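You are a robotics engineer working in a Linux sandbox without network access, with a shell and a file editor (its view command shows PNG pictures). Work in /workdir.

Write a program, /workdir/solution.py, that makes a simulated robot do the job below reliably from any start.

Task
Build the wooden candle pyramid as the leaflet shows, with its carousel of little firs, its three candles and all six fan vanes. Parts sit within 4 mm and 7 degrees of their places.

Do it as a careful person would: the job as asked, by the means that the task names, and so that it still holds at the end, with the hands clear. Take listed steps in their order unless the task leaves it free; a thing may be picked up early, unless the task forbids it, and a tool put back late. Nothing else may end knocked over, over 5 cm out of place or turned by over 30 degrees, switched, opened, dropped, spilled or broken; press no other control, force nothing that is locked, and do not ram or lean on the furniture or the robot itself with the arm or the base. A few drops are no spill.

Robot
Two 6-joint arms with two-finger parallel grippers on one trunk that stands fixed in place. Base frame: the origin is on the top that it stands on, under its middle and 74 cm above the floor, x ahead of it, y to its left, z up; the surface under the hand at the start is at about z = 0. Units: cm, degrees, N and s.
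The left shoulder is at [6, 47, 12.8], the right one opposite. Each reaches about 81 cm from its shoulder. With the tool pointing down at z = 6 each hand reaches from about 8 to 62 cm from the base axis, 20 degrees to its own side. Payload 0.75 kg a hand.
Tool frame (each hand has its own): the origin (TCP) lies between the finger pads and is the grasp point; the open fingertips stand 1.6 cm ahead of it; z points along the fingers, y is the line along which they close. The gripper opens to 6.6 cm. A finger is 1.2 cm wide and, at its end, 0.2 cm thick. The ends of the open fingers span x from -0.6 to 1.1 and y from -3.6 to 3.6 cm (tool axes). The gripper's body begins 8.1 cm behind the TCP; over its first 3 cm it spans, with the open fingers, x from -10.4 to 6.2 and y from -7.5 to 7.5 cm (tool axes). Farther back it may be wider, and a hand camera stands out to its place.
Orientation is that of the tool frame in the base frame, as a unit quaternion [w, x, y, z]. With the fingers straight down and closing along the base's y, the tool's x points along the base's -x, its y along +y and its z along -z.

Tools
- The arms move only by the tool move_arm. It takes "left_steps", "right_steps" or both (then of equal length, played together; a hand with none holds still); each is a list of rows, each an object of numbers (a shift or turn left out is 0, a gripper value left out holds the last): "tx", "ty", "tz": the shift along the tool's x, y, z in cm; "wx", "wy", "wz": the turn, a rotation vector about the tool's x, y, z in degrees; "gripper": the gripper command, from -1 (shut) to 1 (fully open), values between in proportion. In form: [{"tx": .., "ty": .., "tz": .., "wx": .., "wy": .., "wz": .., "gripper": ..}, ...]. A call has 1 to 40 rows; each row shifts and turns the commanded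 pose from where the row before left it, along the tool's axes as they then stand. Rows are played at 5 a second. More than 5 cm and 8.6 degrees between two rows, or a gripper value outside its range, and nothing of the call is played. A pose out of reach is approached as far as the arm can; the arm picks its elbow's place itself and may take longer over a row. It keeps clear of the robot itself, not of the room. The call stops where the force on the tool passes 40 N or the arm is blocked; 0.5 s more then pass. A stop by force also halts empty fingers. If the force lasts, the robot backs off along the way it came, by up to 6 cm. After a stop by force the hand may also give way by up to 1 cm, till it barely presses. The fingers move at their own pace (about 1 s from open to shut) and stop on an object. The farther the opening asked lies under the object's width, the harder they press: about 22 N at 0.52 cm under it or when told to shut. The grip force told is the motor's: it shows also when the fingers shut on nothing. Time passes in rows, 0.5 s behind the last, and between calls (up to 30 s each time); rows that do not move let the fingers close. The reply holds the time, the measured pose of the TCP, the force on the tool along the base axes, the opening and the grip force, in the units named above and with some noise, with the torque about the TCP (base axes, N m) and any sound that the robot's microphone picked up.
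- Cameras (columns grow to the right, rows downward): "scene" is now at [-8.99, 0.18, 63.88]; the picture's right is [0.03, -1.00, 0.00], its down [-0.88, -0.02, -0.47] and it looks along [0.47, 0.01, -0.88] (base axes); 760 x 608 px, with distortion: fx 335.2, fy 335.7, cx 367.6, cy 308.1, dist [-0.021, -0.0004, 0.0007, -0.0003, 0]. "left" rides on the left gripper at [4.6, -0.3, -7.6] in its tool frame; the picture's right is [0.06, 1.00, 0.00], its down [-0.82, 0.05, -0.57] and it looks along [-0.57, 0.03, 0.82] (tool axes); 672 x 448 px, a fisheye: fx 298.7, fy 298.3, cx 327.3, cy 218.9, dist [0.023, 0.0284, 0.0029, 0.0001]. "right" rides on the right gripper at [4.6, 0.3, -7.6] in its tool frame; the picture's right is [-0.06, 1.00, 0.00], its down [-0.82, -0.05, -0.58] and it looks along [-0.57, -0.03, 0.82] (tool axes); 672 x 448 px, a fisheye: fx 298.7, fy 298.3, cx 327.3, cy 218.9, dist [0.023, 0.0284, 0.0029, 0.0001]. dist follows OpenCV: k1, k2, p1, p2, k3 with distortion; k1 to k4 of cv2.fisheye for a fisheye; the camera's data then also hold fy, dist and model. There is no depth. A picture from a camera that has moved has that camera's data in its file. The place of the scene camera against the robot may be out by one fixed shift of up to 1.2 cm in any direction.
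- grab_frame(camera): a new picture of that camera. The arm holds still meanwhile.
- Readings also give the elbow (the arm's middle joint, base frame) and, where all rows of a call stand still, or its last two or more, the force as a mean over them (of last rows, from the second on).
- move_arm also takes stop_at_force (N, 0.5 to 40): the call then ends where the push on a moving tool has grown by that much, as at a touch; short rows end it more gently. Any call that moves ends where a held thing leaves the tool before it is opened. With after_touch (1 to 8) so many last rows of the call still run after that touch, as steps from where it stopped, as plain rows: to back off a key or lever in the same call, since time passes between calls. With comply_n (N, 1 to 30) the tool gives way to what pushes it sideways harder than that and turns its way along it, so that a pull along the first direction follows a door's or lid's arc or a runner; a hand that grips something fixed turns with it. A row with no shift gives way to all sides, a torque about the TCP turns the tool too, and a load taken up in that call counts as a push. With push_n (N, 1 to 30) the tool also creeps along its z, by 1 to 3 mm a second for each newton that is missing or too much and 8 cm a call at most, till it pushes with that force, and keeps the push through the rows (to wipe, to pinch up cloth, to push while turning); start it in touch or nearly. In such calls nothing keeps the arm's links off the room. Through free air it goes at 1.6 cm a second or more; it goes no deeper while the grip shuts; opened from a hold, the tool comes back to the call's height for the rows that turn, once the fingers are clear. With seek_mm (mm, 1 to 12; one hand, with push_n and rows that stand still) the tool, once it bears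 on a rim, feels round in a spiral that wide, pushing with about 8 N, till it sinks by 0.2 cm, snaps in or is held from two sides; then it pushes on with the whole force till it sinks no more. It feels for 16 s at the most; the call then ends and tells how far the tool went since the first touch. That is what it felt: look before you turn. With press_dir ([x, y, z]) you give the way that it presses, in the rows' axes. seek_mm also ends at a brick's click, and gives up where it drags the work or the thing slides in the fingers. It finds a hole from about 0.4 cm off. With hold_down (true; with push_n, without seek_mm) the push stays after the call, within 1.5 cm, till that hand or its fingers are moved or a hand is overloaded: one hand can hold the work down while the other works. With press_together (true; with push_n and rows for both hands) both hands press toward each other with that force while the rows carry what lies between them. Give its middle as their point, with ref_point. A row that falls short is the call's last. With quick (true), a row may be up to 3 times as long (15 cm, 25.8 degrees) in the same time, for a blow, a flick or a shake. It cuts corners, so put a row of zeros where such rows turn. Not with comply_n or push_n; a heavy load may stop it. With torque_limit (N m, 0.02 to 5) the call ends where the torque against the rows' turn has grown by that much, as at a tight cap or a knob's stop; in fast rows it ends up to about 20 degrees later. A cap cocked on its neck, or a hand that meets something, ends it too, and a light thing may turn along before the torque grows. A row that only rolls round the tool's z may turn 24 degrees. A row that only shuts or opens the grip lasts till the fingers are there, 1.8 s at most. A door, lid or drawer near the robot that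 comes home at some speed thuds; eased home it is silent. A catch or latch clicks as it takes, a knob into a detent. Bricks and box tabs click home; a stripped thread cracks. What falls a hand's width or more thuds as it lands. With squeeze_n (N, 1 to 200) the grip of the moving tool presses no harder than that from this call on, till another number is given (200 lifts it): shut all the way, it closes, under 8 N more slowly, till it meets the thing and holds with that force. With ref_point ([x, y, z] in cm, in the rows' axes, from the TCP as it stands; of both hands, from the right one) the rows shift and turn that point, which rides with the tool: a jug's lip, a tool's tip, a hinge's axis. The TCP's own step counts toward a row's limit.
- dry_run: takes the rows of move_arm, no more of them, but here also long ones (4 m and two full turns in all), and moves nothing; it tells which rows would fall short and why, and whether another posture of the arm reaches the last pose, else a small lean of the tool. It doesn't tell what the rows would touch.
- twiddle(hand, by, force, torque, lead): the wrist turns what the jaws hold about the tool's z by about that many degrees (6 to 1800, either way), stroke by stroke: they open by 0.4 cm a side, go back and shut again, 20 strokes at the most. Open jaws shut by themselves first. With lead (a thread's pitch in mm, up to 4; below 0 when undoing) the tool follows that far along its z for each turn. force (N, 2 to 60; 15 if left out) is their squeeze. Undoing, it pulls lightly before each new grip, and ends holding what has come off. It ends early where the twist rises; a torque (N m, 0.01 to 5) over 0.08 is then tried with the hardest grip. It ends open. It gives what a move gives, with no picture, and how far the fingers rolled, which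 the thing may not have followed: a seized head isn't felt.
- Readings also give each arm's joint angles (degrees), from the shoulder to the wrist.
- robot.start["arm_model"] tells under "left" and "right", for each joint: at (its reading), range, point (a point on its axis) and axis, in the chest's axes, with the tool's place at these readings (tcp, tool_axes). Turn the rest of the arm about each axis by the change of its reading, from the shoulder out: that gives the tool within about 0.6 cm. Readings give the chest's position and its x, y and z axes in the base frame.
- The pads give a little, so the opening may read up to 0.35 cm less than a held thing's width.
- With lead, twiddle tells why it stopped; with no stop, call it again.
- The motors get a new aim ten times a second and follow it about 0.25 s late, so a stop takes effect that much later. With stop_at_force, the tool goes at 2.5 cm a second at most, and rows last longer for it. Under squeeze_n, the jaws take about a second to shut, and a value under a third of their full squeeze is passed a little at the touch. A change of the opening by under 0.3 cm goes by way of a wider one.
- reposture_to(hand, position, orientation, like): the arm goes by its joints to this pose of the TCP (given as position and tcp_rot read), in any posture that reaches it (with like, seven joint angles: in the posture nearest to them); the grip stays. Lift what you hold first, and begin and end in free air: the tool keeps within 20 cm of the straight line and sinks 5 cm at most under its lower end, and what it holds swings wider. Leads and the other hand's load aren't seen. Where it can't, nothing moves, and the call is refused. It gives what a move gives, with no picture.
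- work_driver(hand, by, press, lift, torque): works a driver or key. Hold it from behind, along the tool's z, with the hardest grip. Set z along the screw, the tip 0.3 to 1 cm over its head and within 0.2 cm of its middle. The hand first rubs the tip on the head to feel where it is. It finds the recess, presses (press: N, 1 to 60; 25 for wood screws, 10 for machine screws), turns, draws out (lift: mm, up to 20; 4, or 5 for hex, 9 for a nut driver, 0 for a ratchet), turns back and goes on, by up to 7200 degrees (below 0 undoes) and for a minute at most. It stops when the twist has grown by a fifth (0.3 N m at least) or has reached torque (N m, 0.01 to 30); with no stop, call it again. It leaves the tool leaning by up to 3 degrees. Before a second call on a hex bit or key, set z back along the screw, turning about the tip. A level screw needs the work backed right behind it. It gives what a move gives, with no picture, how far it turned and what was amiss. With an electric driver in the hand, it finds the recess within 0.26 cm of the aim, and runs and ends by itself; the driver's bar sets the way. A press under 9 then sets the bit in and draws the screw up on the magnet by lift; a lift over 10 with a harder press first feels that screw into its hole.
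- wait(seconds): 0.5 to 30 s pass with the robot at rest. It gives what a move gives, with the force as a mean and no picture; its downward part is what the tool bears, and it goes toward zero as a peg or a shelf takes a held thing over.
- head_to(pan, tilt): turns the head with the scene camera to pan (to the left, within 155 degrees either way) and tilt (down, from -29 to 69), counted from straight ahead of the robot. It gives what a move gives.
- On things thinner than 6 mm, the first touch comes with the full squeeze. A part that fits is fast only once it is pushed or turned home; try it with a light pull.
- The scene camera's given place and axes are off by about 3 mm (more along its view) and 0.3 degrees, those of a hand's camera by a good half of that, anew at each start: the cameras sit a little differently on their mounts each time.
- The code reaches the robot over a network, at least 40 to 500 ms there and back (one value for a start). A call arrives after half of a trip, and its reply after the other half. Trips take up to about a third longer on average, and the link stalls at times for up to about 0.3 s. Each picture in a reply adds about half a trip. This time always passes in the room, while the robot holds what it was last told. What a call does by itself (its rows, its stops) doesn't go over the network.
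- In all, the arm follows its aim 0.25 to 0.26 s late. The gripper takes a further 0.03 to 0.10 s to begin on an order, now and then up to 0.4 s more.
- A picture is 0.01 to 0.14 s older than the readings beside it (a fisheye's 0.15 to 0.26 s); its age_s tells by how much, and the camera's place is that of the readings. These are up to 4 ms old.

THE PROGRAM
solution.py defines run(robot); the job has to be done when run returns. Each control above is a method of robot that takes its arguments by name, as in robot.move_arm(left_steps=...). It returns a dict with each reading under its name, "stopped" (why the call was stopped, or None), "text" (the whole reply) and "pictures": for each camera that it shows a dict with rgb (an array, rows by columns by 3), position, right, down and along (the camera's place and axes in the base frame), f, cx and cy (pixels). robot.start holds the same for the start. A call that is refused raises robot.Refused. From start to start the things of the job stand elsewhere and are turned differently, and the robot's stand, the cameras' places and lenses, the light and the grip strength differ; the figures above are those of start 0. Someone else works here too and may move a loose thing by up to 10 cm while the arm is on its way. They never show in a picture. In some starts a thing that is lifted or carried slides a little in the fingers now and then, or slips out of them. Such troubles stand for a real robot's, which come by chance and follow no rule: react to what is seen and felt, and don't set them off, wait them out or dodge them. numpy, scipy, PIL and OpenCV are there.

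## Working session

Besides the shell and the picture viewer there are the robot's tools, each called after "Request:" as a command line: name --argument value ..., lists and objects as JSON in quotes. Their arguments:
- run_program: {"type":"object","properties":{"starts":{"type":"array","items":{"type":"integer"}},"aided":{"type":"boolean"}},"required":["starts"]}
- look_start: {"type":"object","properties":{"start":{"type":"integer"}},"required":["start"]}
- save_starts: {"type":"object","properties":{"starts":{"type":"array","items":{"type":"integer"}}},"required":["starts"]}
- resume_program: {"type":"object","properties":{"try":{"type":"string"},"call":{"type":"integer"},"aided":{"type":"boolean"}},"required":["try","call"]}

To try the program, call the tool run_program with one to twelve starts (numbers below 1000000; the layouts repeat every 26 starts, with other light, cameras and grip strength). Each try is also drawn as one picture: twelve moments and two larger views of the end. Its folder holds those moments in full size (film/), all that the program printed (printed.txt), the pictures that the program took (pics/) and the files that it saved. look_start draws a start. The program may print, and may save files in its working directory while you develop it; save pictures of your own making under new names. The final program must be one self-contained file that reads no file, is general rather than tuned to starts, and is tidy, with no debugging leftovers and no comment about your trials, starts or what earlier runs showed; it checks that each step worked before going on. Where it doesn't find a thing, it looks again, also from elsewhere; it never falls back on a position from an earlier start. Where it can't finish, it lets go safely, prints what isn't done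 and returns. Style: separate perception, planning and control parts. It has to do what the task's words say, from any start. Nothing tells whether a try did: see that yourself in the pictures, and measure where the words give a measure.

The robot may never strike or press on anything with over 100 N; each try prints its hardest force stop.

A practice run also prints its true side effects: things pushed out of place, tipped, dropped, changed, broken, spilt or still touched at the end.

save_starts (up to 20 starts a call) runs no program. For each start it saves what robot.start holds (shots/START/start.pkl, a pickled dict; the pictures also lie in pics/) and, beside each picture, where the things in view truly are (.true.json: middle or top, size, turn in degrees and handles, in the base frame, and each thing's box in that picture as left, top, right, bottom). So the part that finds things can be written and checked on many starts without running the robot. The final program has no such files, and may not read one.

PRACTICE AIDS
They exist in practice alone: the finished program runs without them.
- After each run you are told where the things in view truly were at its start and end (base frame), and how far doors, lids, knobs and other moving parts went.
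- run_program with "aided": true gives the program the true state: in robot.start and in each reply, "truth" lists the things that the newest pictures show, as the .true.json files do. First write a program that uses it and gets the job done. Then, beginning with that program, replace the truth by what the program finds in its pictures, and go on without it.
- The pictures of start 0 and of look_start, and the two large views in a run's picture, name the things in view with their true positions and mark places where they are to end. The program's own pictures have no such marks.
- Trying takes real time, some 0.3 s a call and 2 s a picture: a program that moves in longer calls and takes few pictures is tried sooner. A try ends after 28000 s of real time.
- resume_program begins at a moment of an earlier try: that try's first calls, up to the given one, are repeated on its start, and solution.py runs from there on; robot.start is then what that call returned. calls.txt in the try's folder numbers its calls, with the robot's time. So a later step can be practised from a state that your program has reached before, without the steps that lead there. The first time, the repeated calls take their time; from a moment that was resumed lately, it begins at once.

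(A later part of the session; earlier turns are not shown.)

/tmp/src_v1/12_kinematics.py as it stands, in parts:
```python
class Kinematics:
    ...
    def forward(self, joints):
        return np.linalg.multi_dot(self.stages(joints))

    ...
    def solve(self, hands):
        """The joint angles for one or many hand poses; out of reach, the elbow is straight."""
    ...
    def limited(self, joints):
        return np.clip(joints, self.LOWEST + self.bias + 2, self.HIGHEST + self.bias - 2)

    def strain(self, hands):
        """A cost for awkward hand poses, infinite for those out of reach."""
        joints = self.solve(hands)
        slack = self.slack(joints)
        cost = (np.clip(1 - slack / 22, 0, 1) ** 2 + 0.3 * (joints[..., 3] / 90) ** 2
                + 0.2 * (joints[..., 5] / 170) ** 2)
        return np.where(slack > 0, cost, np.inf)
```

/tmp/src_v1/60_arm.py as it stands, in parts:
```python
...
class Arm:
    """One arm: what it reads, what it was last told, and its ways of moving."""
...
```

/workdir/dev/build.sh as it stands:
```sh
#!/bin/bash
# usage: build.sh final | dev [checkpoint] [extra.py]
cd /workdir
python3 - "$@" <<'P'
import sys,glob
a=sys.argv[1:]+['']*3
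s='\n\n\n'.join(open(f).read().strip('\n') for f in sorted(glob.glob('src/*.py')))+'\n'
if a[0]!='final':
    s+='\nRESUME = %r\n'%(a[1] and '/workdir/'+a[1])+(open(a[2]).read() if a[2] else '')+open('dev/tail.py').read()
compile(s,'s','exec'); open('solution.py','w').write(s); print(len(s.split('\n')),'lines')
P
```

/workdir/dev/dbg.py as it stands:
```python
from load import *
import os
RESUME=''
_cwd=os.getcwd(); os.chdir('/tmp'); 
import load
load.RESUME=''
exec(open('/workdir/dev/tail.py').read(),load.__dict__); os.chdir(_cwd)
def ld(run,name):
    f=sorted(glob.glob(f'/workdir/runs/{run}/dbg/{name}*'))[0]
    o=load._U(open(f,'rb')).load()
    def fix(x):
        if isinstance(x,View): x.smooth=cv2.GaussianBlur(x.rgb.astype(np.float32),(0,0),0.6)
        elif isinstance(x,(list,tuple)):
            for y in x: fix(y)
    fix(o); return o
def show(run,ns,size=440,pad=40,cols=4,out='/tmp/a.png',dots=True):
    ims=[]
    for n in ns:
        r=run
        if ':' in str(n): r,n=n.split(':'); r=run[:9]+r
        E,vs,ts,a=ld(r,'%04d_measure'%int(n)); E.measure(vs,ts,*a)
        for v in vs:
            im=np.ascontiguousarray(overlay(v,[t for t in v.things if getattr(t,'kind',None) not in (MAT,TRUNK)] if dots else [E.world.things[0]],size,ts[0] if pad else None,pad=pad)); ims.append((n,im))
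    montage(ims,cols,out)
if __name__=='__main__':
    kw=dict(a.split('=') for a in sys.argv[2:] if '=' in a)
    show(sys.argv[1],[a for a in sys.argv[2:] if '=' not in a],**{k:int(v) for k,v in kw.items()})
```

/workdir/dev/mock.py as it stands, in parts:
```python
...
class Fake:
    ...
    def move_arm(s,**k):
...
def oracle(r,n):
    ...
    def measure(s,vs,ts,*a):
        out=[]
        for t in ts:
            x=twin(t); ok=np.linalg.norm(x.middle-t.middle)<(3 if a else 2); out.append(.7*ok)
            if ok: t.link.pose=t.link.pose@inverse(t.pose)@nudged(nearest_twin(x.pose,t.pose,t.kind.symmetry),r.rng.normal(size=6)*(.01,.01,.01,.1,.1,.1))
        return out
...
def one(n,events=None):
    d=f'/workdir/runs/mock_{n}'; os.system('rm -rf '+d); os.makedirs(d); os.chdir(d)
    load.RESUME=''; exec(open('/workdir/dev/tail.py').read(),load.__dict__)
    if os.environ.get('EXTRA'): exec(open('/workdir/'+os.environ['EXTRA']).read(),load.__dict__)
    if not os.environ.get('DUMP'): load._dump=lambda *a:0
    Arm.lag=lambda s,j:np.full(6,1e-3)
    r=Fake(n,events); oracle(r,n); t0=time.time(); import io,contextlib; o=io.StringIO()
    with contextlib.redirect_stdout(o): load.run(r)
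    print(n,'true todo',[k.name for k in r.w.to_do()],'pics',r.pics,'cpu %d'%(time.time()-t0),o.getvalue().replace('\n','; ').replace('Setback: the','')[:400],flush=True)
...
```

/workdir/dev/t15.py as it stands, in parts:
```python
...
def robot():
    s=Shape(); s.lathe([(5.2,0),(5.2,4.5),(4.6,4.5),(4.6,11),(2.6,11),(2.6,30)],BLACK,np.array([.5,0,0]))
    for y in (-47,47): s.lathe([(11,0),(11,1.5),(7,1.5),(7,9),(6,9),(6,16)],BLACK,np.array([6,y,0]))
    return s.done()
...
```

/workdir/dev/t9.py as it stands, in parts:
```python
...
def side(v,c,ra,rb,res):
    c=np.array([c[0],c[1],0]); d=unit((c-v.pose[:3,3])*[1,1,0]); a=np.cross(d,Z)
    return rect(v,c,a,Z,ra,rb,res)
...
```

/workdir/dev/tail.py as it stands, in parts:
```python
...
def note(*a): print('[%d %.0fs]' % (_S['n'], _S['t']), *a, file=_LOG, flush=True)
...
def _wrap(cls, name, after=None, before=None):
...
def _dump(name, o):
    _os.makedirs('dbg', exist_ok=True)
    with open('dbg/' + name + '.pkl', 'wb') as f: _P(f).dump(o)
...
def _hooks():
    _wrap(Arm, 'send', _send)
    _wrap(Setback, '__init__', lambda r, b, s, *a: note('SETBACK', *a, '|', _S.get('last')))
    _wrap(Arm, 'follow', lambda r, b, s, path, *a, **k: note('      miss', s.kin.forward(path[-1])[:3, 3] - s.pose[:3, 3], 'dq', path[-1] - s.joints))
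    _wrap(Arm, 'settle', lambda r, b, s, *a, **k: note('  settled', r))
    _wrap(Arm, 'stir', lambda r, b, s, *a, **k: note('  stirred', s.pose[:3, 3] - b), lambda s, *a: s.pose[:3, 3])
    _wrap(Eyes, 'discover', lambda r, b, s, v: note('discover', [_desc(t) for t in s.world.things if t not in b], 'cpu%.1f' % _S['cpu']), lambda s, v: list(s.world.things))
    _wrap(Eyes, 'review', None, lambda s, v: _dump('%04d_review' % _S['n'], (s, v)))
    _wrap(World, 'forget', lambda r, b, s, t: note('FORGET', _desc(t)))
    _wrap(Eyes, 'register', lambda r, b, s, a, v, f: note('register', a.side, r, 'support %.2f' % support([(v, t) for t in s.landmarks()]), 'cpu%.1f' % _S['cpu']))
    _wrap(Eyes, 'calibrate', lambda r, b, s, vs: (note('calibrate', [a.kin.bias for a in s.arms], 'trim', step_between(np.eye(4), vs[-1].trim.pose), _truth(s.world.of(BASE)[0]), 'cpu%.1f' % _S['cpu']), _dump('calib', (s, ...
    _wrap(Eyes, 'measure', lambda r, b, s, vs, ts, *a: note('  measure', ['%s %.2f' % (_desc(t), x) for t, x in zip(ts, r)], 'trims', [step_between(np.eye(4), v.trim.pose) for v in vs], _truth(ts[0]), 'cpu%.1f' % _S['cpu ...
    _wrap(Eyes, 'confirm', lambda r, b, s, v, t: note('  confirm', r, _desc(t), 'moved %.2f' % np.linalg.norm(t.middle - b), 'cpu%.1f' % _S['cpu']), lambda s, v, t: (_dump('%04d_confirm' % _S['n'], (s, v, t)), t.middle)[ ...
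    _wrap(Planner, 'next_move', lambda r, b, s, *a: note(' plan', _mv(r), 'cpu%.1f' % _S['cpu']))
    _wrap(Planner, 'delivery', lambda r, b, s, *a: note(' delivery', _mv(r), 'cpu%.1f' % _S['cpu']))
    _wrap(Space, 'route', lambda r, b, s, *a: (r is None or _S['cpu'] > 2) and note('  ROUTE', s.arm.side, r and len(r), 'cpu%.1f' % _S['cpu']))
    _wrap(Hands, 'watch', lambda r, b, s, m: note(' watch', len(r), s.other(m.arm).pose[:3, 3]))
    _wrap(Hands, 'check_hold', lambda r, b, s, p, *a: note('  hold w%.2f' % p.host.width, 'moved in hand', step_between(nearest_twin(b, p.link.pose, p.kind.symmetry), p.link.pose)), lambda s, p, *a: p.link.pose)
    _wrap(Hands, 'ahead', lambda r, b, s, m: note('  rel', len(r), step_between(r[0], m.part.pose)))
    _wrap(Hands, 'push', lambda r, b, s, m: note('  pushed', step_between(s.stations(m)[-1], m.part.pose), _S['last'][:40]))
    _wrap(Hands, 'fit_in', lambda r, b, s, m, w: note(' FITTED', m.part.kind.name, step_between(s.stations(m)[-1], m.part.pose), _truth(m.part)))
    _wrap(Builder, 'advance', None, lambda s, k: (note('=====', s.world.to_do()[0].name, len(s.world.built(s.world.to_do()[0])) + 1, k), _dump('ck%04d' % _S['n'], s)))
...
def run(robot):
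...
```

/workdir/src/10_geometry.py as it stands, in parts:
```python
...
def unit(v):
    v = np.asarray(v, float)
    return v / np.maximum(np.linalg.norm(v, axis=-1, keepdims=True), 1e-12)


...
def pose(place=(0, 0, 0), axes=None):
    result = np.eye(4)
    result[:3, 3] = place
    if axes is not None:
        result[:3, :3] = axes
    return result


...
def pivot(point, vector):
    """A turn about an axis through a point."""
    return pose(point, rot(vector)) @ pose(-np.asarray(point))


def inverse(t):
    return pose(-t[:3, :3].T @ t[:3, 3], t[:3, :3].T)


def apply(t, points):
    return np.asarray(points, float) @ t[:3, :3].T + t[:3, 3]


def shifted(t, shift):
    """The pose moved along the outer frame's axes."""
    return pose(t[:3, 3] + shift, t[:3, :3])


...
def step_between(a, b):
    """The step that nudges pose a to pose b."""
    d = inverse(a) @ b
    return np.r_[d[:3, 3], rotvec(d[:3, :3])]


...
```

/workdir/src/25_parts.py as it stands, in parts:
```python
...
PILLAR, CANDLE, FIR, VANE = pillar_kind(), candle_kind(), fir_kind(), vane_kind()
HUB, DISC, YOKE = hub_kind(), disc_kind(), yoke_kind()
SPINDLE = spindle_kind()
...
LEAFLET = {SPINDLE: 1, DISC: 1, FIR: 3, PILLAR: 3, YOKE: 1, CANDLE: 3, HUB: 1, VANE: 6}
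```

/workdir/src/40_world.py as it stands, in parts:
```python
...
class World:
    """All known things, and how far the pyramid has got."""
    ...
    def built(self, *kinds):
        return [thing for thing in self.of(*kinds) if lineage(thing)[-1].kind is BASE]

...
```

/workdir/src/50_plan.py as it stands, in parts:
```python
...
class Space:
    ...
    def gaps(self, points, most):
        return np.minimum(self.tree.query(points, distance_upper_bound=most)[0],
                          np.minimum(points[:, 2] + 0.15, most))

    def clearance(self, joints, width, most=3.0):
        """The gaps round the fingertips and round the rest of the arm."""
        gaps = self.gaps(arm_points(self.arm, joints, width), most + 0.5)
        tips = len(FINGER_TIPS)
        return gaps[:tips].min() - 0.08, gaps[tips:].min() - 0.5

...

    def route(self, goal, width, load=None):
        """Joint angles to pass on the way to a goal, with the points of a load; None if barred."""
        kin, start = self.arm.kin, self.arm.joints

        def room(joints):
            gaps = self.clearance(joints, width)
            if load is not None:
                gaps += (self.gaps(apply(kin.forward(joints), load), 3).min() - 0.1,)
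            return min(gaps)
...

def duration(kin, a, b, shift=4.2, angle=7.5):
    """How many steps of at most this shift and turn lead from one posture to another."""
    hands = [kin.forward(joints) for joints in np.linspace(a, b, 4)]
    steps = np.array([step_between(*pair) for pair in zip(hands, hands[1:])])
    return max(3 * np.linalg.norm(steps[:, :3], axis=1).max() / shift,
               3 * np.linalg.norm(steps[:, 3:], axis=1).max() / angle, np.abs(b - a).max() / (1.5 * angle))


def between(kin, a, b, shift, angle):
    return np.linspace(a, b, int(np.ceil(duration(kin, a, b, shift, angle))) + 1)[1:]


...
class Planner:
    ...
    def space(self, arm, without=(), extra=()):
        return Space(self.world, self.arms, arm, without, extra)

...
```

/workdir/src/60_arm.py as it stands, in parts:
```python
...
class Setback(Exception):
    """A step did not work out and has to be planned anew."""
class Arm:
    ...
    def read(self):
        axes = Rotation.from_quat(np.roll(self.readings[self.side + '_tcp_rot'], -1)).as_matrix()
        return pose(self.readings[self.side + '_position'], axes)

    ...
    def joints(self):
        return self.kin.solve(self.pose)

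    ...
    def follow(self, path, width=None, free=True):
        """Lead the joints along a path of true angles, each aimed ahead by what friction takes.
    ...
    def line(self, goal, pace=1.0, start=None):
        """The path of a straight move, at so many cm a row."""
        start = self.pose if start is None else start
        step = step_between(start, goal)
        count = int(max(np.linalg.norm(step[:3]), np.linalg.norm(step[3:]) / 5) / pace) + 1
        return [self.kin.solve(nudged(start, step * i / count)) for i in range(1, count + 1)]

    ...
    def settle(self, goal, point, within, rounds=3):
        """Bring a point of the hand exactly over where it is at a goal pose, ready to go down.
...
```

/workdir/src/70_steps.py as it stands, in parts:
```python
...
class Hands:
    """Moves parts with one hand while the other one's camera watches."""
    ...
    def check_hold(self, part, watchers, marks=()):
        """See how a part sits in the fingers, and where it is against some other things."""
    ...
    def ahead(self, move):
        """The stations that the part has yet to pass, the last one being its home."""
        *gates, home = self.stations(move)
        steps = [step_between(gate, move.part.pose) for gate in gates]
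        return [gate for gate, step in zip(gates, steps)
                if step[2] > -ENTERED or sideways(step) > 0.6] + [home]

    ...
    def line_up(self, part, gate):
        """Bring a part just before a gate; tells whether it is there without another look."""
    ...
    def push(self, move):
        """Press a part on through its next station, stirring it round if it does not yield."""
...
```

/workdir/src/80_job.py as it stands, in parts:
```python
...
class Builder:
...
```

```bash
cd /workdir; sed -i 's/t.link.pose=t.link.pose@inverse(t.pose)@nudged/t.link.pose=inverse(chain_pose(t.chain[:-1]))@nudged/' dev/mock.py
python3 - <<'E'
s=open('dev/tail.py').read()
s=s.replace("""    _wrap(Hands, 'watch',""","""    _wrap(Space, 'route', lambda r, b, s, *a: r is None and _dump('%04d_route' % _S['n'], (s, a)))
    _wrap(Hands, 'watch',""")
open('dev/tail.py','w').write(s)
s=open('dev/mock.py').read()
s=s.replace("load._dump=lambda *a:0","load._dump=lambda n,o,f=load._dump:'route' in n and f(n,o)")
s=s.replace("    Arm.lag=","    load.PATIENCE=2; Arm.lag=")
open('dev/mock.py','w').write(s)
E
cd dev; (OMP_NUM_THREADS=1 python3 mock.py > /tmp/mock.out 2>&1 &) ; sleep 560; cat /tmp/mock.out
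```

```text
1 true todo [] pics 206 cpu 111 The pyramid is built.; calls 464 t 615.0000000000005; 
0 true todo [] pics 216 cpu 133  left arm has no free way; The pyramid is built.; calls 500 t 717.0000000000019; 
2 true todo ['candle', 'hub', 'vane'] pics 127 cpu 127  left arm has no free way;  left arm has no free way; Stopped: the candle cannot be set down as it is held; Not fitted: 1 x candle, 1 x hub, 6 x vane; calls 294 t 411.999999999999; 
3 true todo [] pics 206 cpu 133 The pyramid is built.; calls 471 t 668.7000000000012; 
4 true todo [] pics 206 cpu 134 The pyramid is built.; calls 463 t 624.1000000000007; 
5 true todo [] pics 206 cpu 123 The pyramid is built.; calls 468 t 649.4000000000008; 
6 true todo [] pics 206 cpu 124 The pyramid is built.; calls 468 t 656.200000000002; 
7 true todo [] pics 206 cpu 123 The pyramid is built.; calls 465 t 639.9000000000008; 
```

```bash
cd /workdir/dev; cat > t21.py <<'E'
from dbg import *
for f in sorted(glob.glob('/workdir/runs/%s/dbg/*route*'%sys.argv[1])):
    r,n=f.split('/')[3],f.split('/')[-1]
    s,a=ld(r,n); goal,width=a[:2]; kin=s.arm.kin; L=a[2] if len(a)>2 else None
    def room(j): return np.r_[s.clearance(j,width), s.gaps(apply(kin.forward(j),L),3).min()-.1 if L is not None else 9]
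    t0=time.time(); R=s.route(*a)
    print(r,n[:4],s.arm.side[0],'w%.1f'%width,s.arm.joints.round(),s.arm.pose[:3,3].round(),room(s.arm.joints),'->',goal.round(),kin.forward(goal)[:3,3].round(),room(goal),R and len(R),'%.1fs'%(time.time()-t0))
E
OMP_NUM_THREADS=1 python3 t21.py 'mock_*'; cat /tmp/mock.out | tail -n +9
```

```text
mock_0 0433 l w3.5 [ -53.   37.   40.   -0.  103. -143.] [34.  9. 24.] [2.71 3.   9.  ] -> [-73.  55.  44. -15.  89.  29.] [17. -4.  7.] [3.35 1.78 9.  ] None 2.3s
mock_2 0292 l w1.3 [-36.  30.  81.   7.  61. -40.] [45. 21.  9.] [3.42 3.   1.41] -> [-56.  63.  20.   6.  88. -35.] [41. -2. 11.] [3.4  1.78 1.4 ] None 3.3s
mock_2 0293 l w1.3 [-36.  29.  80.   7.  62. -39.] [45. 21. 10.] [3.42 3.   2.41] -> [-52.  66.  14.  -8.  93.  48.] [41. -2. 11.] [3.42 1.84 1.4 ] None 3.0s
```

```bash
cd /workdir; pkill -f mock.py; python3 - <<'E'
f='src/50_plan.py'; s=open(f).read()
a=s.index('    def route(self, goal'); b=s.index('def duration(')
s=s[:a]+'''    def route(self, goal, width, load=np.empty((0, 3))):
        """Postures to pass on the way to a goal, with the points of a load; None if it is barred."""
        router = Router(self, goal, width, load)
        return router.plain(2.5) or router.plain(1.2) or router.winding(1.0)


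class Router:
    """Finds a way between two postures that keeps a margin, which is less near tight ends."""

    def __init__(self, space, goal, width, load):
        self.space, self.kin, self.width, self.load = space, space.arm.kin, width, load
        self.start, self.goal = space.arm.joints, goal
        self.ends = [(self.kin.forward(joints)[:3, 3], self.room(joints))
                     for joints in (self.start, goal)]

    def room(self, joints, most=3.0):
        load = apply(self.kin.forward(joints), self.load)
        return min(*self.space.clearance(joints, self.width, most),
                   self.space.gaps(load, most + 0.1).min(initial=9) - 0.1)

    def free(self, a, b, margin):
        for joints in between(self.kin, a, b, 1.5, 5):
            place = self.kin.forward(joints)[:3, 3]
            needs = [min(0.7 * gap, gap - 0.1) + 0.15 * max(np.linalg.norm(place - end) - 3, 0)
                     for end, gap in self.ends]
            if self.room(joints, margin + 0.01) < min(margin, *needs):
                return False
        return True

    def exits(self, joints):
        """An end of the way, and postures above and behind it."""
        end = self.kin.forward(joints)
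        inward = unit((self.kin.shoulder - end[:3, 3]) * (1, 1, 0))
        shifts = [rise * Z + way for rise in (0, 4, 9, 15, 22)
                  for way in (0 * Z, -6 * end[:3, 2], 8 * inward, 16 * inward)]
        return [joints] + [self.kin.limited(self.kin.solve(shifted(end, shift))) for shift in shifts[1:]]

    def plain(self, margin):
        """The shortest way that leaves by one exit and arrives by another."""
        firsts, lasts = self.exits(self.start), self.exits(self.goal)
        leaves = lru_cache(None)(lambda i: self.free(self.start, firsts[i], margin))
        arrives = lru_cache(None)(lambda j: self.free(self.goal, lasts[j], margin))
        ways = {(i, j): [first] * (i > 0) + [last] * (j > 0) + [self.goal]
                for i, first in enumerate(firsts) for j, last in enumerate(lasts)}
        for i, j in sorted(ways, key=lambda pair: effort(self.start, *ways[pair])):
            if leaves(i) and arrives(j) and self.free(lasts[j], firsts[i], margin):
                return ways[i, j]
        return None

    def winding(self, margin):
        """A way found by growing random branches from both ends until they meet."""
        rng, trees = np.random.default_rng(0), ([[self.start]], [[self.goal]])
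        for side in (0, 1) * 250:
            branch = trees[side][rng.integers(len(trees[side]))]
            step = rng.normal((0, -5, 0, 0, 0, 0), (10, 8, 12, 18, 18, 35)) * rng.uniform(0.3, 1.5)
            joints = self.kin.limited(branch[-1] + step)
            if self.free(branch[-1], joints, margin):
                trees[side].append(branch + [joints])
                other = min(trees[1 - side], key=lambda way: effort(way[-1], joints))
                if self.free(joints, other[-1], margin):
                    return self.straightened((branch + [joints] + other[::-1])[::1 - 2 * side], margin)
        return None

    def straightened(self, way, margin):
        """The postures of a way after its first one, without those that can be skipped."""
        if len(way) < 3:
            return way[1:]
        reached = next((i for i in range(len(way) - 1, 1, -1) if self.free(way[0], way[i], margin)), 1)
        return [way[reached]] + self.straightened(way[reached:], margin)


def effort(*postures):
    """About how many rows it takes to pass through these postures."""
    return (np.linalg.norm(np.diff(postures, axis=0) * (0.2, 0.2, 0.14, 0.1, 0.1, 0.11), axis=1) + 2).sum()


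'''+s[b:]
open(f,'w').write(s)
E
cd dev; OMP_NUM_THREADS=1 python3 t21.py 'mock_*'; cat > t22.py <<'E'
from mock import *
import cProfile,pstats
cProfile.run('one(2)','/tmp/prof'); pstats.Stats('/tmp/prof').sort_stats('cumtime').print_stats('src',22)
E
OMP_NUM_THREADS=1 python3 t22.py | cut -c1-150 | grep -v '^$'
```

```text
mock_0 0433 l w3.5 [ -53.   37.   40.   -0.  103. -143.] [34.  9. 24.] [2.71 3.   9.  ] -> [-73.  55.  44. -15.  89.  29.] [17. -4.  7.] [3.35 1.78 9.  ] 3 0.8s
mock_2 0292 l w1.3 [-36.  30.  81.   7.  61. -40.] [45. 21.  9.] [3.42 3.   1.41] -> [-56.  63.  20.   6.  88. -35.] [41. -2. 11.] [3.4  1.78 1.4 ] 2 1.0s
mock_2 0293 l w1.3 [-36.  29.  80.   7.  62. -39.] [45. 21. 10.] [3.42 3.   2.41] -> [-52.  66.  14.  -8.  93.  48.] [41. -2. 11.] [3.42 1.84 1.4 ] 2 1.0s
2 true todo [] pics 206 cpu 65 The pyramid is built.; calls 469 t 649.3000000000011; 
Wed Dec 23 00:42:25 2026    /tmp/prof
         26095790 function calls (25641057 primitive calls) in 65.627 seconds
   Ordered by: cumulative time
   List reduced from 577 to 163 due to restriction <'src'>
   List reduced from 163 to 22 due to restriction <22>
   ncalls  tottime  percall  cumtime  percall filename:lineno(function)
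        1    0.000    0.000   65.612   65.612 /workdir/src/80_job.py:113(run)
        1    0.000    0.000   64.268   64.268 /workdir/src/80_job.py:89(build)
       19    0.001    0.000   64.128    3.375 /workdir/src/80_job.py:70(advance)
    39438    0.101    0.000   45.713    0.001 /workdir/src/50_plan.py:48(clearance)
       38    0.002    0.000   43.054    1.133 /workdir/src/50_plan.py:311(next_move)
    50596   41.582    0.001   42.307    0.001 /workdir/src/50_plan.py:44(gaps)
      567    0.078    0.000   41.684    0.074 /workdir/src/50_plan.py:241(cheapest)
      312    0.001    0.000   41.089    0.132 /workdir/src/50_plan.py:253(best)
      822    0.001    0.000   41.087    0.050 /workdir/src/50_plan.py:316(<genexpr>)
    35963    0.031    0.000   41.066    0.001 /workdir/src/50_plan.py:249(<genexpr>)
    21891    0.136    0.000   41.034    0.002 /workdir/src/50_plan.py:210(final)
    13745    0.087    0.000   40.655    0.003 /workdir/src/50_plan.py:54(crowding)
       19    0.001    0.000   26.632    1.402 /workdir/src/70_steps.py:81(pick)
       19    0.000    0.000   26.142    1.376 /workdir/src/70_steps.py:64(approach)
       85    0.003    0.000   15.892    0.187 /workdir/src/70_steps.py:25(can_go)
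       19    0.000    0.000   14.696    0.773 /workdir/src/70_steps.py:110(deliver)
       85    0.007    0.000   13.948    0.164 /workdir/src/50_plan.py:64(route)
       86    0.023    0.000   13.395    0.156 /workdir/src/50_plan.py:101(plain)
       56    0.000    0.000   13.002    0.232 /workdir/src/70_steps.py:33(go)
     1352    0.066    0.000   12.649    0.009 /workdir/src/50_plan.py:84(free)
    11158    0.026    0.000   10.715    0.001 /workdir/src/50_plan.py:79(room)
    44976    1.237    0.000    6.144    0.000 /workdir/src/12_kinematics.py:46(solve)
```

```bash
cd /workdir; cat > dev/x_vane.py <<'E'
import pickle as _p2
_X = dict(mode='full', tries=0)
_Builder_init = Builder.__init__
def _init(s, robot):
    for n in range(26):
        if np.allclose(_p2.load(open('/workdir/shots/%d/start.pkl' % n, 'rb'))['left_position'], robot.start['left_position'], atol=.06): _X['n'] = n
    if _X.get('n') in VANE_ONLY:
        _X['mode'] = 'vane'
        World.to_do = lambda w: [k for k in (SPINDLE, HUB, VANE) if len(w.built(k)) < LEAFLET[k]]
    _Builder_init(s, robot)
Builder.__init__ = _init
VANE_ONLY = (1, 2, 5, 6, 10)
_adv = Builder.advance
def _advance(s, k):
    if _S['t'] > (650 if _X['mode'] == 'vane' else 1000): raise RuntimeError('time cap')
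    _adv(s, k)
Builder.advance = _advance
PATIENCE = 4
def _tilt(s, move):
    arm, part = move.arm, move.part
    station = s.ahead(move)[0]; grasp = inverse(part.link.pose)
    def at(dx, dy, dz, share, sg): return station @ pose((dx, sg * dy, dz)) @ pivot(np.array([-0.68, sg * .215, 0]), share * np.array([-sg * 12, -10, 0])) @ grasp
    sg = min((1, -1), key=lambda g: arm.kin.strain(at(0, 0, 0, 1, g)))
    arm.settle(at(.3, -.2, .4, 1, sg), part.link.pose[:3, 3], .1, 2)
    P = [at(.3, -.2, z, 1, sg) for z in (.1, -.2, -.45)] + [at(.3 + .25 * np.sin(i * np.pi / 2), -.2 + .4 * i / 12, -.55, 1, sg) for i in range(13)]
    arm.follow([arm.kin.solve(p) for p in P], free=False)
    note('  tilt rubbed corner', apply(inverse(station) @ part.pose, [-.68, sg * .215, 0]) - (-.68, sg * .215, 0))
    P = [at(-.15, .1, -.6, sh, sg) for sh in (1, .75, .5, .25, 0)] + [at(0, 0, -.9, 0, sg)]
    arm.follow([arm.kin.solve(p) for p in P], free=False)
def _seek(s, move):
    arm, part = move.arm, move.part
    station = s.ahead(move)[0]
    arm.follow(arm.line(station @ pose(-.6 * Z) @ inverse(part.link.pose), .3), free=False)
    if step_between(station, part.pose)[2] > -.35:
        r = arm.robot.move_arm(**{arm.side + '_steps': [{}] * 3}, push_n=6, seek_mm=3, press_dir=(-arm.read[2, :3]).tolist())
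        arm.readings.update(r); arm.aim = arm.read; note('  seek', _S['last'])
    else: note('  no seek needed')
_bh = Hands.bring_home
def _bring(s, move, watchers):
    arm, part = move.arm, move.part
    if part.kind not in (HUB, VANE): return _bh(s, move, watchers)
    k = len(s.world.built(VANE)) * (_X['mode'] == 'vane'); pushes = 0
    for _ in range(12):
        s.check_hold(part, watchers, [move.goal.host])
        station, *further = s.ahead(move); miss = step_between(station, part.pose)
        if not further:
            pushes += 1
            if pushes == 1:
                arm.follow(arm.line(shifted(arm.pose, -1.1 * Z), .4), free=False); continue
            if miss[2] < .2 or pushes > 2:
                note('DEPTH', part.kind.name, miss)
                if part.kind is HUB and abs(miss[2]) > .15: move.goal.socket.pose[2, 3] += miss[2]
                return
            s.push(move)
        elif s.line_up(part, station):
            v = (0, 1, 0, 2)[k % 4] if part.kind is VANE else 0; k += 1; before = step_between(station, part.pose)
            (Hands.push, _tilt, _seek)[v](s, move)
            note('VARIANT', part.kind.name, v, 'w', move.width, 'from', before, 'to', step_between(station, part.pose))
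    raise Setback('does not go in')
Hands.bring_home = _bring
E
cd dev; EXTRA=dev/x_vane.py OMP_NUM_THREADS=1 python3 mock.py 1; grep -E 'VARIANT|DEPTH' ../runs/mock_1/log.txt | head -8; cd ..; dev/build.sh dev "" dev/x_vane.py
```

```text
1 true todo ['vane'] pics 58 cpu 7  vane did not stay in its place;  vane did not stay in its place; Not fitted: 6 x vane; calls 131 t 186.89999999999992; 
[65 100s] VARIANT hub 0 w 5.82 from [-0.    0.    0.45  0.   -0.    0.  ] to [-0.    0.   -2.05 -0.    0.    0.  ]
[70 102s] DEPTH hub [ 0.01  0.02 -1.55  0.    0.14  0.  ]
[91 131s] VARIANT vane 0 w 0.47 from [ 0.02  0.    0.45 -0.11  0.02 -0.19] to [ 0.  -0.  -1.8  0.  -0.   0. ]
[96 133s] DEPTH vane [-0.04  0.02 -1.56 -0.06  0.07  0.17]
[120 174s] VARIANT vane 0 w 0.47 from [-0.02  0.02  0.46  0.61 -0.3   0.11] to [-0.   0.  -1.8 -0.  -0.  -0. ]
[125 176s] DEPTH vane [-0.   -0.02 -1.52 -0.28  0.11 -0.18]
2449 lines
```

Request:
run_program --starts '[1,2,5,6,10,0,3,7]' --aided true

```text
start 1: the program ran to its end; ended at 685 s after 404 calls; force stops 0; side effects: none; picture: runs/009_start1/film.png
truly, at the start (base frame, cm): pyramid base middle [32.5, 5.4, 1.8], turned -89.0 degrees; spindle middle [42.7, -12.7, 9.4], turned -90.0 degrees; carousel disc middle [16.8, -19.2, 1.4], turned 103.0 degrees; three-armed yoke middle [45.1, -25.3, 1.4], turned -106.0 degrees; fan hub middle [48.6, -2.5, 2.4], turned 3.0 degrees; little fir middle [50.7, 7.4, 2.7], turned 23.0 degrees; pillar middle [26.6, -12.4, 7.4], turned -90.0 degrees; pyramid candle middle [39.5, 19.6, 3.9], turned -94.0 degrees; little fir middle [17.0, 36.5, 2.7], turned 127.0 degrees; pillar middle [31.9, -12.5, 7.4], turned -90.0 degrees; pyramid candle middle [44.8, 19.2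, 3.9], turned -94.0 degrees; little fir middle [18.1, 0.2, 2.7], turned -130.0 degrees; pillar middle [37.2, -12.5, 7.4], turned -90.0 degrees; pyramid candle middle [50.1, 18.8, 3.9], turned -94.0 degrees; fan vane middle [16.3, 26.4, 0.7], turned -93.0 degrees; fan vane middle [11.4, 9.5, 0.7], turned -93.0 degrees
truly, at the end (base frame, cm): pyramid base middle [32.5, 5.4, 1.8], turned -89.0 degrees; spindle middle [32.3, 5.3, 9.2], turned -163.0 degrees; carousel disc middle [16.8, -19.2, 1.4], turned 103.0 degrees; three-armed yoke middle [45.1, -25.3, 1.4], turned -106.0 degrees; fan hub middle [32.1, 5.3, 18.4], turned 47.0 degrees; little fir middle [50.7, 7.4, 2.7], turned 23.0 degrees; pillar middle [26.5, -12.4, 7.4], turned -91.0 degrees; pyramid candle middle [39.5, 19.6, 3.9], turned -94.0 degrees; little fir middle [17.0, 36.5, 2.7], turned 127.0 degrees; pillar middle [31.8, -12.5, 7.4], turned -91.0 degrees; pyramid candle middle [44.8, 19.2, 3.9], turned -94.0 degrees; little fir middle [18.1, 0.2, 2.7], turned -130.0 degrees; pillar middle [37.1, -12.5, 7.4], turned -91.0 degrees; pyramid candle middle [50.1, 18.8, 3.9], turned -94.0 degrees; fan vane middle [27.5, 0.4, 18.2], turned -133.0 degrees; fan vane middle [30.1, 11.6, 18.3], turned 107.0 degrees
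Setback: does not go in
Setback: the fingers missed the vane
Setback: the vane did not stay in its place
   ~~~~^^^^^^^
  File "solution.py", line 2283, in run
    builder.build()
    ~~~~~~~~~~~~~^^
  File "solution.py", line 2263, in build
    self.advance(setbacks)
    ~~~~~~~~~~~~^^^^^^^^^^
  File "solution.py", line 2380, in g
    t0 = _tm.process_time(); r = f(*a, **k); _S['cpu'] = _tm.process_time() - t0
                                 ~^^^^^^^^^
  File "solution.py", line 2306, in _advance
    if _S['t'] > (650 if _X['mode'] == 'vane' else 1000): raise RuntimeError('time cap')
                                                          ^^^^^^^^^^^^^^^^^^^^^^^^^^^^^^
RuntimeError: time cap

calls 404 t 683.8

start 2: the program ran to its end; ended at 680 s after 362 calls; force stops 0; side effects: none; picture: runs/009_start2/film.png
truly, at the start (base frame, cm): pyramid base middle [36.7, 6.2, 1.8], turned -90.0 degrees; spindle middle [34.3, -13.2, 9.4], turned -95.0 degrees; carousel disc middle [22.4, -22.1, 1.4], turned -177.0 degrees; three-armed yoke middle [48.3, -25.8, 1.4], turned -86.0 degrees; fan hub middle [42.9, -11.7, 2.4], turned -68.0 degrees; little fir middle [19.0, 42.9, 2.7], turned -9.0 degrees; pillar middle [18.3, -11.6, 7.4], turned -95.0 degrees; pyramid candle middle [39.1, 21.6, 3.9], turned -90.0 degrees; little fir middle [18.4, 34.4, 2.7], turned 166.0 degrees; pillar middle [23.5, -12.0, 7.4], turned -95.0 degrees; pyramid candle middle [44.4, 21.7, 3.9], turned -90.0 degrees; little fir middle [16.7, 17.6, 2.7], turned -55.0 degrees; pillar middle [28.8, -12.5, 7.4], turned -95.0 degrees; pyramid candle middle [49.7, 21.7, 3.9], turned -90.0 degrees; fan vane middle [15.5, 5.9, 0.7], turned -141.0 degrees; fan vane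 middle [29.8, 35.4, 2.6], turned 90.0 degrees
truly, at the end (base frame, cm): pyramid base middle [38.3, 4.0, 1.8], turned -91.0 degrees; spindle middle [38.4, 4.2, 9.2], turned -165.0 degrees; carousel disc middle [22.4, -22.1, 1.4], turned -177.0 degrees; three-armed yoke middle [48.3, -25.8, 1.4], turned -86.0 degrees; fan hub middle [36.4, 57.0, 2.4], turned 42.0 degrees; little fir middle [19.0, 42.9, 2.7], turned -9.0 degrees; pillar middle [18.2, -11.6, 7.4], turned -95.0 degrees; pyramid candle middle [39.1, 21.6, 3.9], turned -90.0 degrees; little fir middle [18.4, 34.4, 2.7], turned 166.0 degrees; pillar middle [23.5, -12.1, 7.4], turned -95.0 degrees; pyramid candle middle [44.4, 21.7, 3.9], turned -90.0 degrees; little fir middle [16.7, 17.6, 2.7], turned -55.0 degrees; pillar middle [28.8, -12.5, 7.4], turned -95.0 degrees; pyramid candle middle [49.7, 21.7, 3.9], turned -90.0 degrees; fan vane middle [15.5, 5.9, 0.7], turned -141.0 degrees; fan vane middle [8.7, 18.5, 0.7], turned 112.0 degrees
Setback: the vane is not where it was
Setback: the hub is not seen where it should be
Setback: the fingers missed the vane
Setback: the hub is not seen where it should be
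Not fitted: 3 x vane
calls 362 t 679.8

start 5: the program ran to its end; ended at 581 s after 370 calls; force stops 0; side effects: none; picture: runs/009_start5/film.png
truly, at the start (base frame, cm): pyramid base middle [40.7, 5.7, 1.8], turned 178.0 degrees; spindle middle [31.6, -12.5, 9.4], turned -100.0 degrees; carousel disc middle [25.6, -23.4, 1.4], turned 179.0 degrees; three-armed yoke middle [44.4, -24.1, 1.4], turned -94.0 degrees; fan hub middle [47.2, -10.3, 2.4], turned -92.0 degrees; little fir middle [14.8, 1.0, 2.7], turned 108.0 degrees; pillar middle [15.8, -9.7, 7.4], turned -100.0 degrees; pyramid candle middle [40.4, 21.5, 3.9], turned -90.0 degrees; little fir middle [20.0, 18.0, 2.7], turned 174.0 degrees; pillar middle [21.0, -10.6, 7.4], turned -100.0 degrees; pyramid candle middle [45.7, 21.5, 3.9], turned -90.0 degrees; little fir middle [50.9, 44.9, 2.7], turned 50.0 degrees; pillar middle [26.2, -11.4, 7.4], turned -100.0 degrees; pyramid candle middle [51.0, 21.5, 3.9], turned -90.0 degrees; fan vane middle [20.4, 42.4, 0.7], turned 149.0 degrees; fan vane middle [66.3, 38.2, 0.7], turned 66.0 degrees
truly, at the end (base frame, cm): pyramid base middle [43.9, 0.8, 1.8], turned 175.0 degrees; spindle middle [43.7, 0.7, 9.2], turned -167.0 degrees; carousel disc middle [25.6, -23.4, 1.4], turned 179.0 degrees; three-armed yoke middle [44.4, -24.1, 1.4], turned -94.0 degrees; fan hub middle [43.5, 0.7, 18.4], turned -58.0 degrees; little fir middle [14.8, 1.0, 2.7], turned 108.0 degrees; pillar middle [15.8, -9.7, 7.4], turned -100.0 degrees; pyramid candle middle [40.4, 21.5, 3.9], turned -90.0 degrees; little fir middle [20.0, 18.0, 2.7], turned 174.0 degrees; pillar middle [21.0, -10.6, 7.4], turned -100.0 degrees; pyramid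 candle middle [45.7, 21.5, 3.9], turned -90.0 degrees; little fir middle [50.9, 44.9, 2.7], turned 50.0 degrees; pillar middle [26.2, -11.5, 7.4], turned -100.0 degrees; pyramid candle middle [51.0, 21.5, 3.9], turned -90.0 degrees; fan vane middle [20.4, 42.4, 0.7], turned 149.0 degrees; fan vane middle [39.8, 6.2, 18.1], turned 124.0 degrees
Setback: the vane did not stay in its place
Setback: does not go in
Setback: does not go in
Setback: the hub is not seen where it should be
Not fitted: 6 x vane
calls 370 t 581.2

start 6: the program ran to its end; ended at 658 s after 351 calls; force stops 0; side effects: none; picture: runs/009_start6/film.png
truly, at the start (base frame, cm): pyramid base middle [19.4, 5.3, 1.8], turned 96.0 degrees; spindle middle [35.2, -10.9, 9.4], turned -94.0 degrees; carousel disc middle [25.4, -25.3, 1.4], turned -146.0 degrees; three-armed yoke middle [49.8, -25.8, 1.4], turned 169.0 degrees; fan hub middle [43.0, -9.7, 2.4], turned -93.0 degrees; little fir middle [12.2, 28.6, 2.7], turned 140.0 degrees; pillar middle [19.2, -9.5, 7.4], turned -94.0 degrees; pyramid candle middle [34.4, 20.1, 3.9], turned -91.0 degrees; little fir middle [20.8, 44.7, 2.7], turned 39.0 degrees; pillar middle [24.5, -10.0, 7.4], turned -94.0 degrees; pyramid candle middle [39.7, 20.1, 3.9], turned -91.0 degrees; little fir middle [13.0, 22.2, 2.7], turned 61.0 degrees; pillar middle [29.8, -10.4, 7.4], turned -94.0 degrees; pyramid candle middle [45.0, 20.0, 3.9], turned -91.0 degrees; fan vane middle [1.0, 25.1, 0.7], turned -98.0 degrees; fan vane middle [24.0, 33.7, 2.6], turned 91.0 degrees
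truly, at the end (base frame, cm): pyramid base middle [19.4, 5.3, 1.8], turned 96.0 degrees; spindle middle [19.3, 5.3, 9.2], turned -137.0 degrees; carousel disc middle [25.4, -25.3, 1.4], turned -146.0 degrees; three-armed yoke middle [49.8, -25.8, 1.4], turned 169.0 degrees; fan hub middle [19.4, 5.3, 18.4], turned 78.0 degrees; little fir middle [12.2, 28.6, 2.7], turned 140.0 degrees; pillar middle [19.1, -9.6, 7.4], turned -95.0 degrees; pyramid candle middle [34.4, 20.1, 3.9], turned -91.0 degrees; little fir middle [20.8, 44.7, 2.7], turned 39.0 degrees; pillar middle [24.4, -10.0, 7.4], turned -95.0 degrees; pyramid candle middle [39.7, 20.1, 3.9], turned -91.0 degrees; little fir middle [13.0, 22.2, 2.7], turned 61.0 degrees; pillar middle [29.7, -10.5, 7.4], turned -95.0 degrees; pyramid candle middle [45.0, 20.0, 3.9], turned -91.0 degrees; fan vane middle [14.5, 9.7, 18.4], turned 138.0 degrees; fan vane middle [24.0, 33.7, 2.6], turned 91.0 degrees
Setback: does not go in
Setback: does not go in
   ~~~~^^^^^^^
  File "solution.py", line 2283, in run
    builder.build()
    ~~~~~~~~~~~~~^^
  File "solution.py", line 2263, in build
    self.advance(setbacks)
    ~~~~~~~~~~~~^^^^^^^^^^
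  File "solution.py", line 2380, in g
    t0 = _tm.process_time(); r = f(*a, **k); _S['cpu'] = _tm.process_time() - t0
                                 ~^^^^^^^^^
  File "solution.py", line 2306, in _advance
    if _S['t'] > (650 if _X['mode'] == 'vane' else 1000): raise RuntimeError('time cap')
                                                          ^^^^^^^^^^^^^^^^^^^^^^^^^^^^^^
RuntimeError: time cap

calls 351 t 657.7

start 10: the program ran to its end; ended at 760 s after 436 calls; force stops 0; side effects: none; picture: runs/009_start10/film.png
truly, at the start (base frame, cm): pyramid base middle [29.4, 6.0, 1.8], turned -93.0 degrees; spindle middle [42.4, -10.8, 9.4], turned -88.0 degrees; carousel disc middle [26.5, -27.4, 1.4], turned -15.0 degrees; three-armed yoke middle [46.0, -25.6, 1.4], turned -81.0 degrees; fan hub middle [45.6, -1.5, 2.4], turned -103.0 degrees; little fir middle [14.8, 6.5, 2.7], turned 135.0 degrees; pillar middle [26.3, -11.3, 7.4], turned -88.0 degrees; pyramid candle middle [40.7, 23.0, 3.9], turned -86.0 degrees; little fir middle [19.3, -8.0, 2.7], turned 82.0 degrees; pillar middle [31.6, -11.1, 7.4], turned -88.0 degrees; pyramid candle middle [45.9, 23.4, 3.9], turned -86.0 degrees; little fir middle [49.8, 16.3, 2.7], turned -159.0 degrees; pillar middle [36.9, -10.9, 7.4], turned -88.0 degrees; pyramid candle middle [51.2, 23.7, 3.9], turned -86.0 degrees; fan vane middle [15.9, 32.3, 0.7], turned -42.0 degrees; fan vane middle [30.2, 35.7, 2.6], turned 90.0 degrees
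truly, at the end (base frame, cm): pyramid base middle [29.4, 5.9, 1.8], turned -93.0 degrees; spindle middle [29.2, 5.9, 9.2], turned -134.0 degrees; carousel disc middle [26.5, -27.4, 1.4], turned -15.0 degrees; three-armed yoke middle [46.0, -25.6, 1.4], turned -81.0 degrees; fan hub middle [28.8, 5.7, 18.4], turned -143.0 degrees; little fir middle [14.8, 6.5, 2.7], turned 135.0 degrees; pillar middle [26.2, -11.3, 7.4], turned -88.0 degrees; pyramid candle middle [40.7, 23.0, 3.9], turned -86.0 degrees; little fir middle [19.3, -8.0, 2.7], turned 82.0 degrees; pillar middle [31.5, -11.1, 7.4], turned -88.0 degrees; pyramid candle middle [45.9, 23.4, 3.9], turned -86.0 degrees; little fir middle [49.8, 16.3, 2.7], turned -159.0 degrees; pillar middle [36.8, -10.9, 7.4], turned -88.0 degrees; pyramid candle middle [51.2, 23.7, 3.9], turned -86.0 degrees; fan vane middle [29.7, -0.8, 18.2], turned -83.0 degrees; fan vane middle [7.0, 21.3, 0.7], turned -101.0 degrees
Setback: the fingers missed the vane
Setback: does not go in
Setback: the fingers missed the vane
Setback: does not go in
Not fitted: 3 x vane
calls 436 t 759.9

start 0: the program ran to its end; ended at 273 s after 97 calls; force stops 0; side effects: py fir is still touched; picture: runs/009_start0/film.png
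truly, at the start (base frame, cm): pyramid base middle [33.8, 5.5, 1.8], turned -90.0 degrees; spindle middle [40.2, -8.5, 9.4], turned -92.0 degrees; carousel disc middle [21.5, -26.5, 1.4], turned 58.0 degrees; three-armed yoke middle [54.8, -25.0, 1.4], turned 1.0 degrees; fan hub middle [35.4, -16.6, 2.4], turned -5.0 degrees; little fir middle [18.6, 20.8, 2.7], turned -80.0 degrees; pillar middle [24.1, -7.9, 7.4], turned -92.0 degrees; pyramid candle middle [40.5, 21.5, 3.9], turned -90.0 degrees; little fir middle [47.9, 17.3, 2.7], turned 69.0 degrees; pillar middle [29.4, -8.1, 7.4], turned -92.0 degrees; pyramid candle middle [45.8, 21.5, 3.9], turned -90.0 degrees; little fir middle [47.6, 0.9, 2.7], turned -24.0 degrees; pillar middle [34.7, -8.2, 7.4], turned -92.0 degrees; pyramid candle middle [51.1, 21.5, 3.9], turned -90.0 degrees; fan vane middle [22.5, 41.3, 0.7], turned -32.0 degrees; fan vane middle [13.6, -8.6, 0.7], turned -103.0 degrees
truly, at the end (base frame, cm): pyramid base middle [33.8, 5.5, 1.8], turned -90.0 degrees; spindle middle [33.9, 5.6, 9.2], turned -149.0 degrees; carousel disc middle [33.9, 5.6, 4.8], turned -102.0 degrees; three-armed yoke middle [54.8, -25.0, 1.4], turned 1.0 degrees; fan hub middle [35.4, -16.6, 2.4], turned -5.0 degrees; little fir middle [18.9, 20.6, 8.3], turned -80.0 degrees; pillar middle [24.0, -7.9, 7.4], turned -92.0 degrees; pyramid candle middle [40.5, 21.5, 3.9], turned -90.0 degrees; little fir middle [47.9, 17.3, 2.7], turned 69.0 degrees; pillar middle [29.3, -8.1, 7.4], turned -92.0 degrees; pyramid candle middle [45.8, 21.5, 3.9], turned -90.0 degrees; little fir middle [47.6, 0.9, 2.7], turned -24.0 degrees; pillar middle [34.6, -8.3, 7.4], turned -92.0 degrees; pyramid candle middle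 [51.1, 21.5, 3.9], turned -90.0 degrees; fan vane middle [22.5, 41.3, 0.7], turned -32.0 degrees; fan vane middle [13.6, -8.6, 0.7], turned -103.0 degrees
Setback: the fir cannot be set down as it is held
Setback: the fir cannot be set down as it is held
Setback: the fir cannot be set down as it is held
Setback: the fir cannot be set down as it is held
Stopped: the fir cannot be set down as it is held
Not fitted: 3 x fir, 3 x pillar, 1 x yoke, 3 x candle, 1 x hub, 6 x vane
calls 97 t 272.8

start 3: the program ran to its end; ended at 91 s after 37 calls; force stops 0; side effects: none; picture: runs/009_start3/film.png
truly, at the start (base frame, cm): pyramid base middle [36.1, 5.6, 1.8], turned -95.0 degrees; spindle middle [37.3, -12.4, 9.4], turned -91.0 degrees; carousel disc middle [32.2, -23.4, 1.4], turned -151.0 degrees; three-armed yoke middle [49.1, -26.4, 1.4], turned -180.0 degrees; fan hub middle [44.3, -10.7, 2.4], turned -77.0 degrees; little fir middle [15.2, 1.8, 2.7], turned 118.0 degrees; pillar middle [21.2, -12.1, 7.4], turned -91.0 degrees; pyramid candle middle [34.5, 22.5, 3.9], turned -86.0 degrees; little fir middle [37.4, 44.6, 2.7], turned 150.0 degrees; pillar middle [26.5, -12.1, 7.4], turned -91.0 degrees; pyramid candle middle [39.8, 22.8, 3.9], turned -86.0 degrees; little fir middle [17.3, 10.1, 2.7], turned -5.0 degrees; pillar middle [31.8, -12.2, 7.4], turned -91.0 degrees; pyramid candle middle [45.1, 23.2, 3.9], turned -86.0 degrees; fan vane middle [3.9, 22.9, 0.7], turned 92.0 degrees; fan vane middle [22.5, 47.2, 0.7], turned -165.0 degrees
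truly, at the end (base frame, cm): pyramid base middle [36.1, 5.6, 1.8], turned -95.0 degrees; spindle middle [37.3, -12.4, 9.4], turned -91.0 degrees; carousel disc middle [32.2, -23.4, 1.4], turned -151.0 degrees; three-armed yoke middle [49.1, -26.4, 1.4], turned -180.0 degrees; fan hub middle [44.3, -10.7, 2.4], turned -77.0 degrees; little fir middle [15.2, 1.8, 2.7], turned 118.0 degrees; pillar middle [21.2, -12.1, 7.4], turned -91.0 degrees; pyramid candle middle [34.5, 22.5, 3.9], turned -86.0 degrees; little fir middle [37.4, 44.6, 2.7], turned 150.0 degrees; pillar middle [26.5, -12.1, 7.4], turned -91.0 degrees; pyramid candle middle [39.8, 22.8, 3.9], turned -86.0 degrees; little fir middle [17.3, 10.1, 2.7], turned -5.0 degrees; pillar middle [31.8, -12.2, 7.4], turned -91.0 degrees; pyramid candle middle [45.1, 23.2, 3.9], turned -86.0 degrees; fan vane middle [3.9, 22.9, 0.7], turned 92.0 degrees; fan vane middle [22.5, 47.2, 0.7], turned -165.0 degrees
Setback: the spindle is not where it was
Setback: no spindle can be taken
Setback: no spindle can be taken
Setback: no spindle can be taken
Not fitted: 1 x spindle, 1 x disc, 3 x fir, 3 x pillar, 1 x yoke, 3 x candle, 1 x hub, 6 x vane
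calls 37 t 91.1

start 7: the program ran to its end; ended at 290 s after 123 calls; force stops 2, the hardest at 49 N; side effects: py fir is still touched; picture: runs/009_start7/film.png
truly, at the start (base frame, cm): pyramid base middle [28.8, 10.5, 1.8], turned -90.0 degrees; spindle middle [28.9, -5.0, 9.4], turned -94.0 degrees; carousel disc middle [17.3, -15.5, 1.4], turned -84.0 degrees; three-armed yoke middle [34.4, -19.5, 1.4], turned -95.0 degrees; fan hub middle [44.4, 0.7, 2.4], turned -179.0 degrees; little fir middle [13.5, 21.4, 2.7], turned -54.0 degrees; pillar middle [12.9, -3.8, 7.4], turned -94.0 degrees; pyramid candle middle [35.4, 26.5, 3.9], turned -90.0 degrees; little fir middle [30.6, 30.6, 2.3], turned 122.0 degrees; pillar middle [18.2, -4.2, 7.4], turned -94.0 degrees; pyramid candle middle [40.7, 26.5, 3.9], turned -90.0 degrees; little fir middle [10.8, 28.8, 2.7], turned -72.0 degrees; pillar middle [23.5, -4.5, 7.4], turned -94.0 degrees; pyramid candle middle [46.0, 26.5, 3.9], turned -90.0 degrees; fan vane middle [19.8, 40.7, 2.6], turned 94.0 degrees; fan vane middle [2.0, 29.8, 0.7], turned 132.0 degrees
truly, at the end (base frame, cm): pyramid base middle [25.6, 4.9, 1.8], turned -85.0 degrees; spindle middle [25.4, 4.8, 9.2], turned -129.0 degrees; carousel disc middle [25.5, 4.8, 4.8], turned -175.0 degrees; three-armed yoke middle [34.4, -19.5, 1.4], turned -95.0 degrees; fan hub middle [44.4, 0.7, 2.4], turned -179.0 degrees; little fir middle [28.4, 3.5, 6.6], turned -22.0 degrees; pillar middle [12.5, -5.5, 7.4], turned -101.0 degrees; pyramid candle middle [35.4, 26.5, 3.9], turned -90.0 degrees; little fir middle [30.6, 30.6, 2.3], turned 122.0 degrees; pillar middle [17.7, -6.5, 7.4], turned -101.0 degrees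; pyramid candle middle [40.7, 26.5, 3.9], turned -90.0 degrees; little fir middle [30.6, 5.7, 16.9], turned -47.0 degrees; pillar middle [22.9, -7.5, 7.4], turned -101.0 degrees; fan vane middle [19.8, 40.7, 2.6], turned 94.0 degrees; fan vane middle [2.0, 29.8, 0.7], turned 132.0 degrees; fan vane middle [30.4, 41.5, 2.6], turned 94.0 degrees
Setback: the disc is not seen where it should be
Setback: stopped in row 40 (left hand): the force on the tool passed its limit at 46 N (the readings are from after the stop); the commanded pose is now the measured one
Setback: the fir cannot be set down as it is held
Setback: stopped in row 4 (left hand): the force on the tool passed its limit at 49 N (the readings are from after the stop); the commanded pose is now the measured one
Stopped: the fir cannot be set down as it is held
Not fitted: 2 x fir, 3 x pillar, 1 x yoke, 3 x candle, 1 x hub, 6 x vane
calls 123 t 290.2
```

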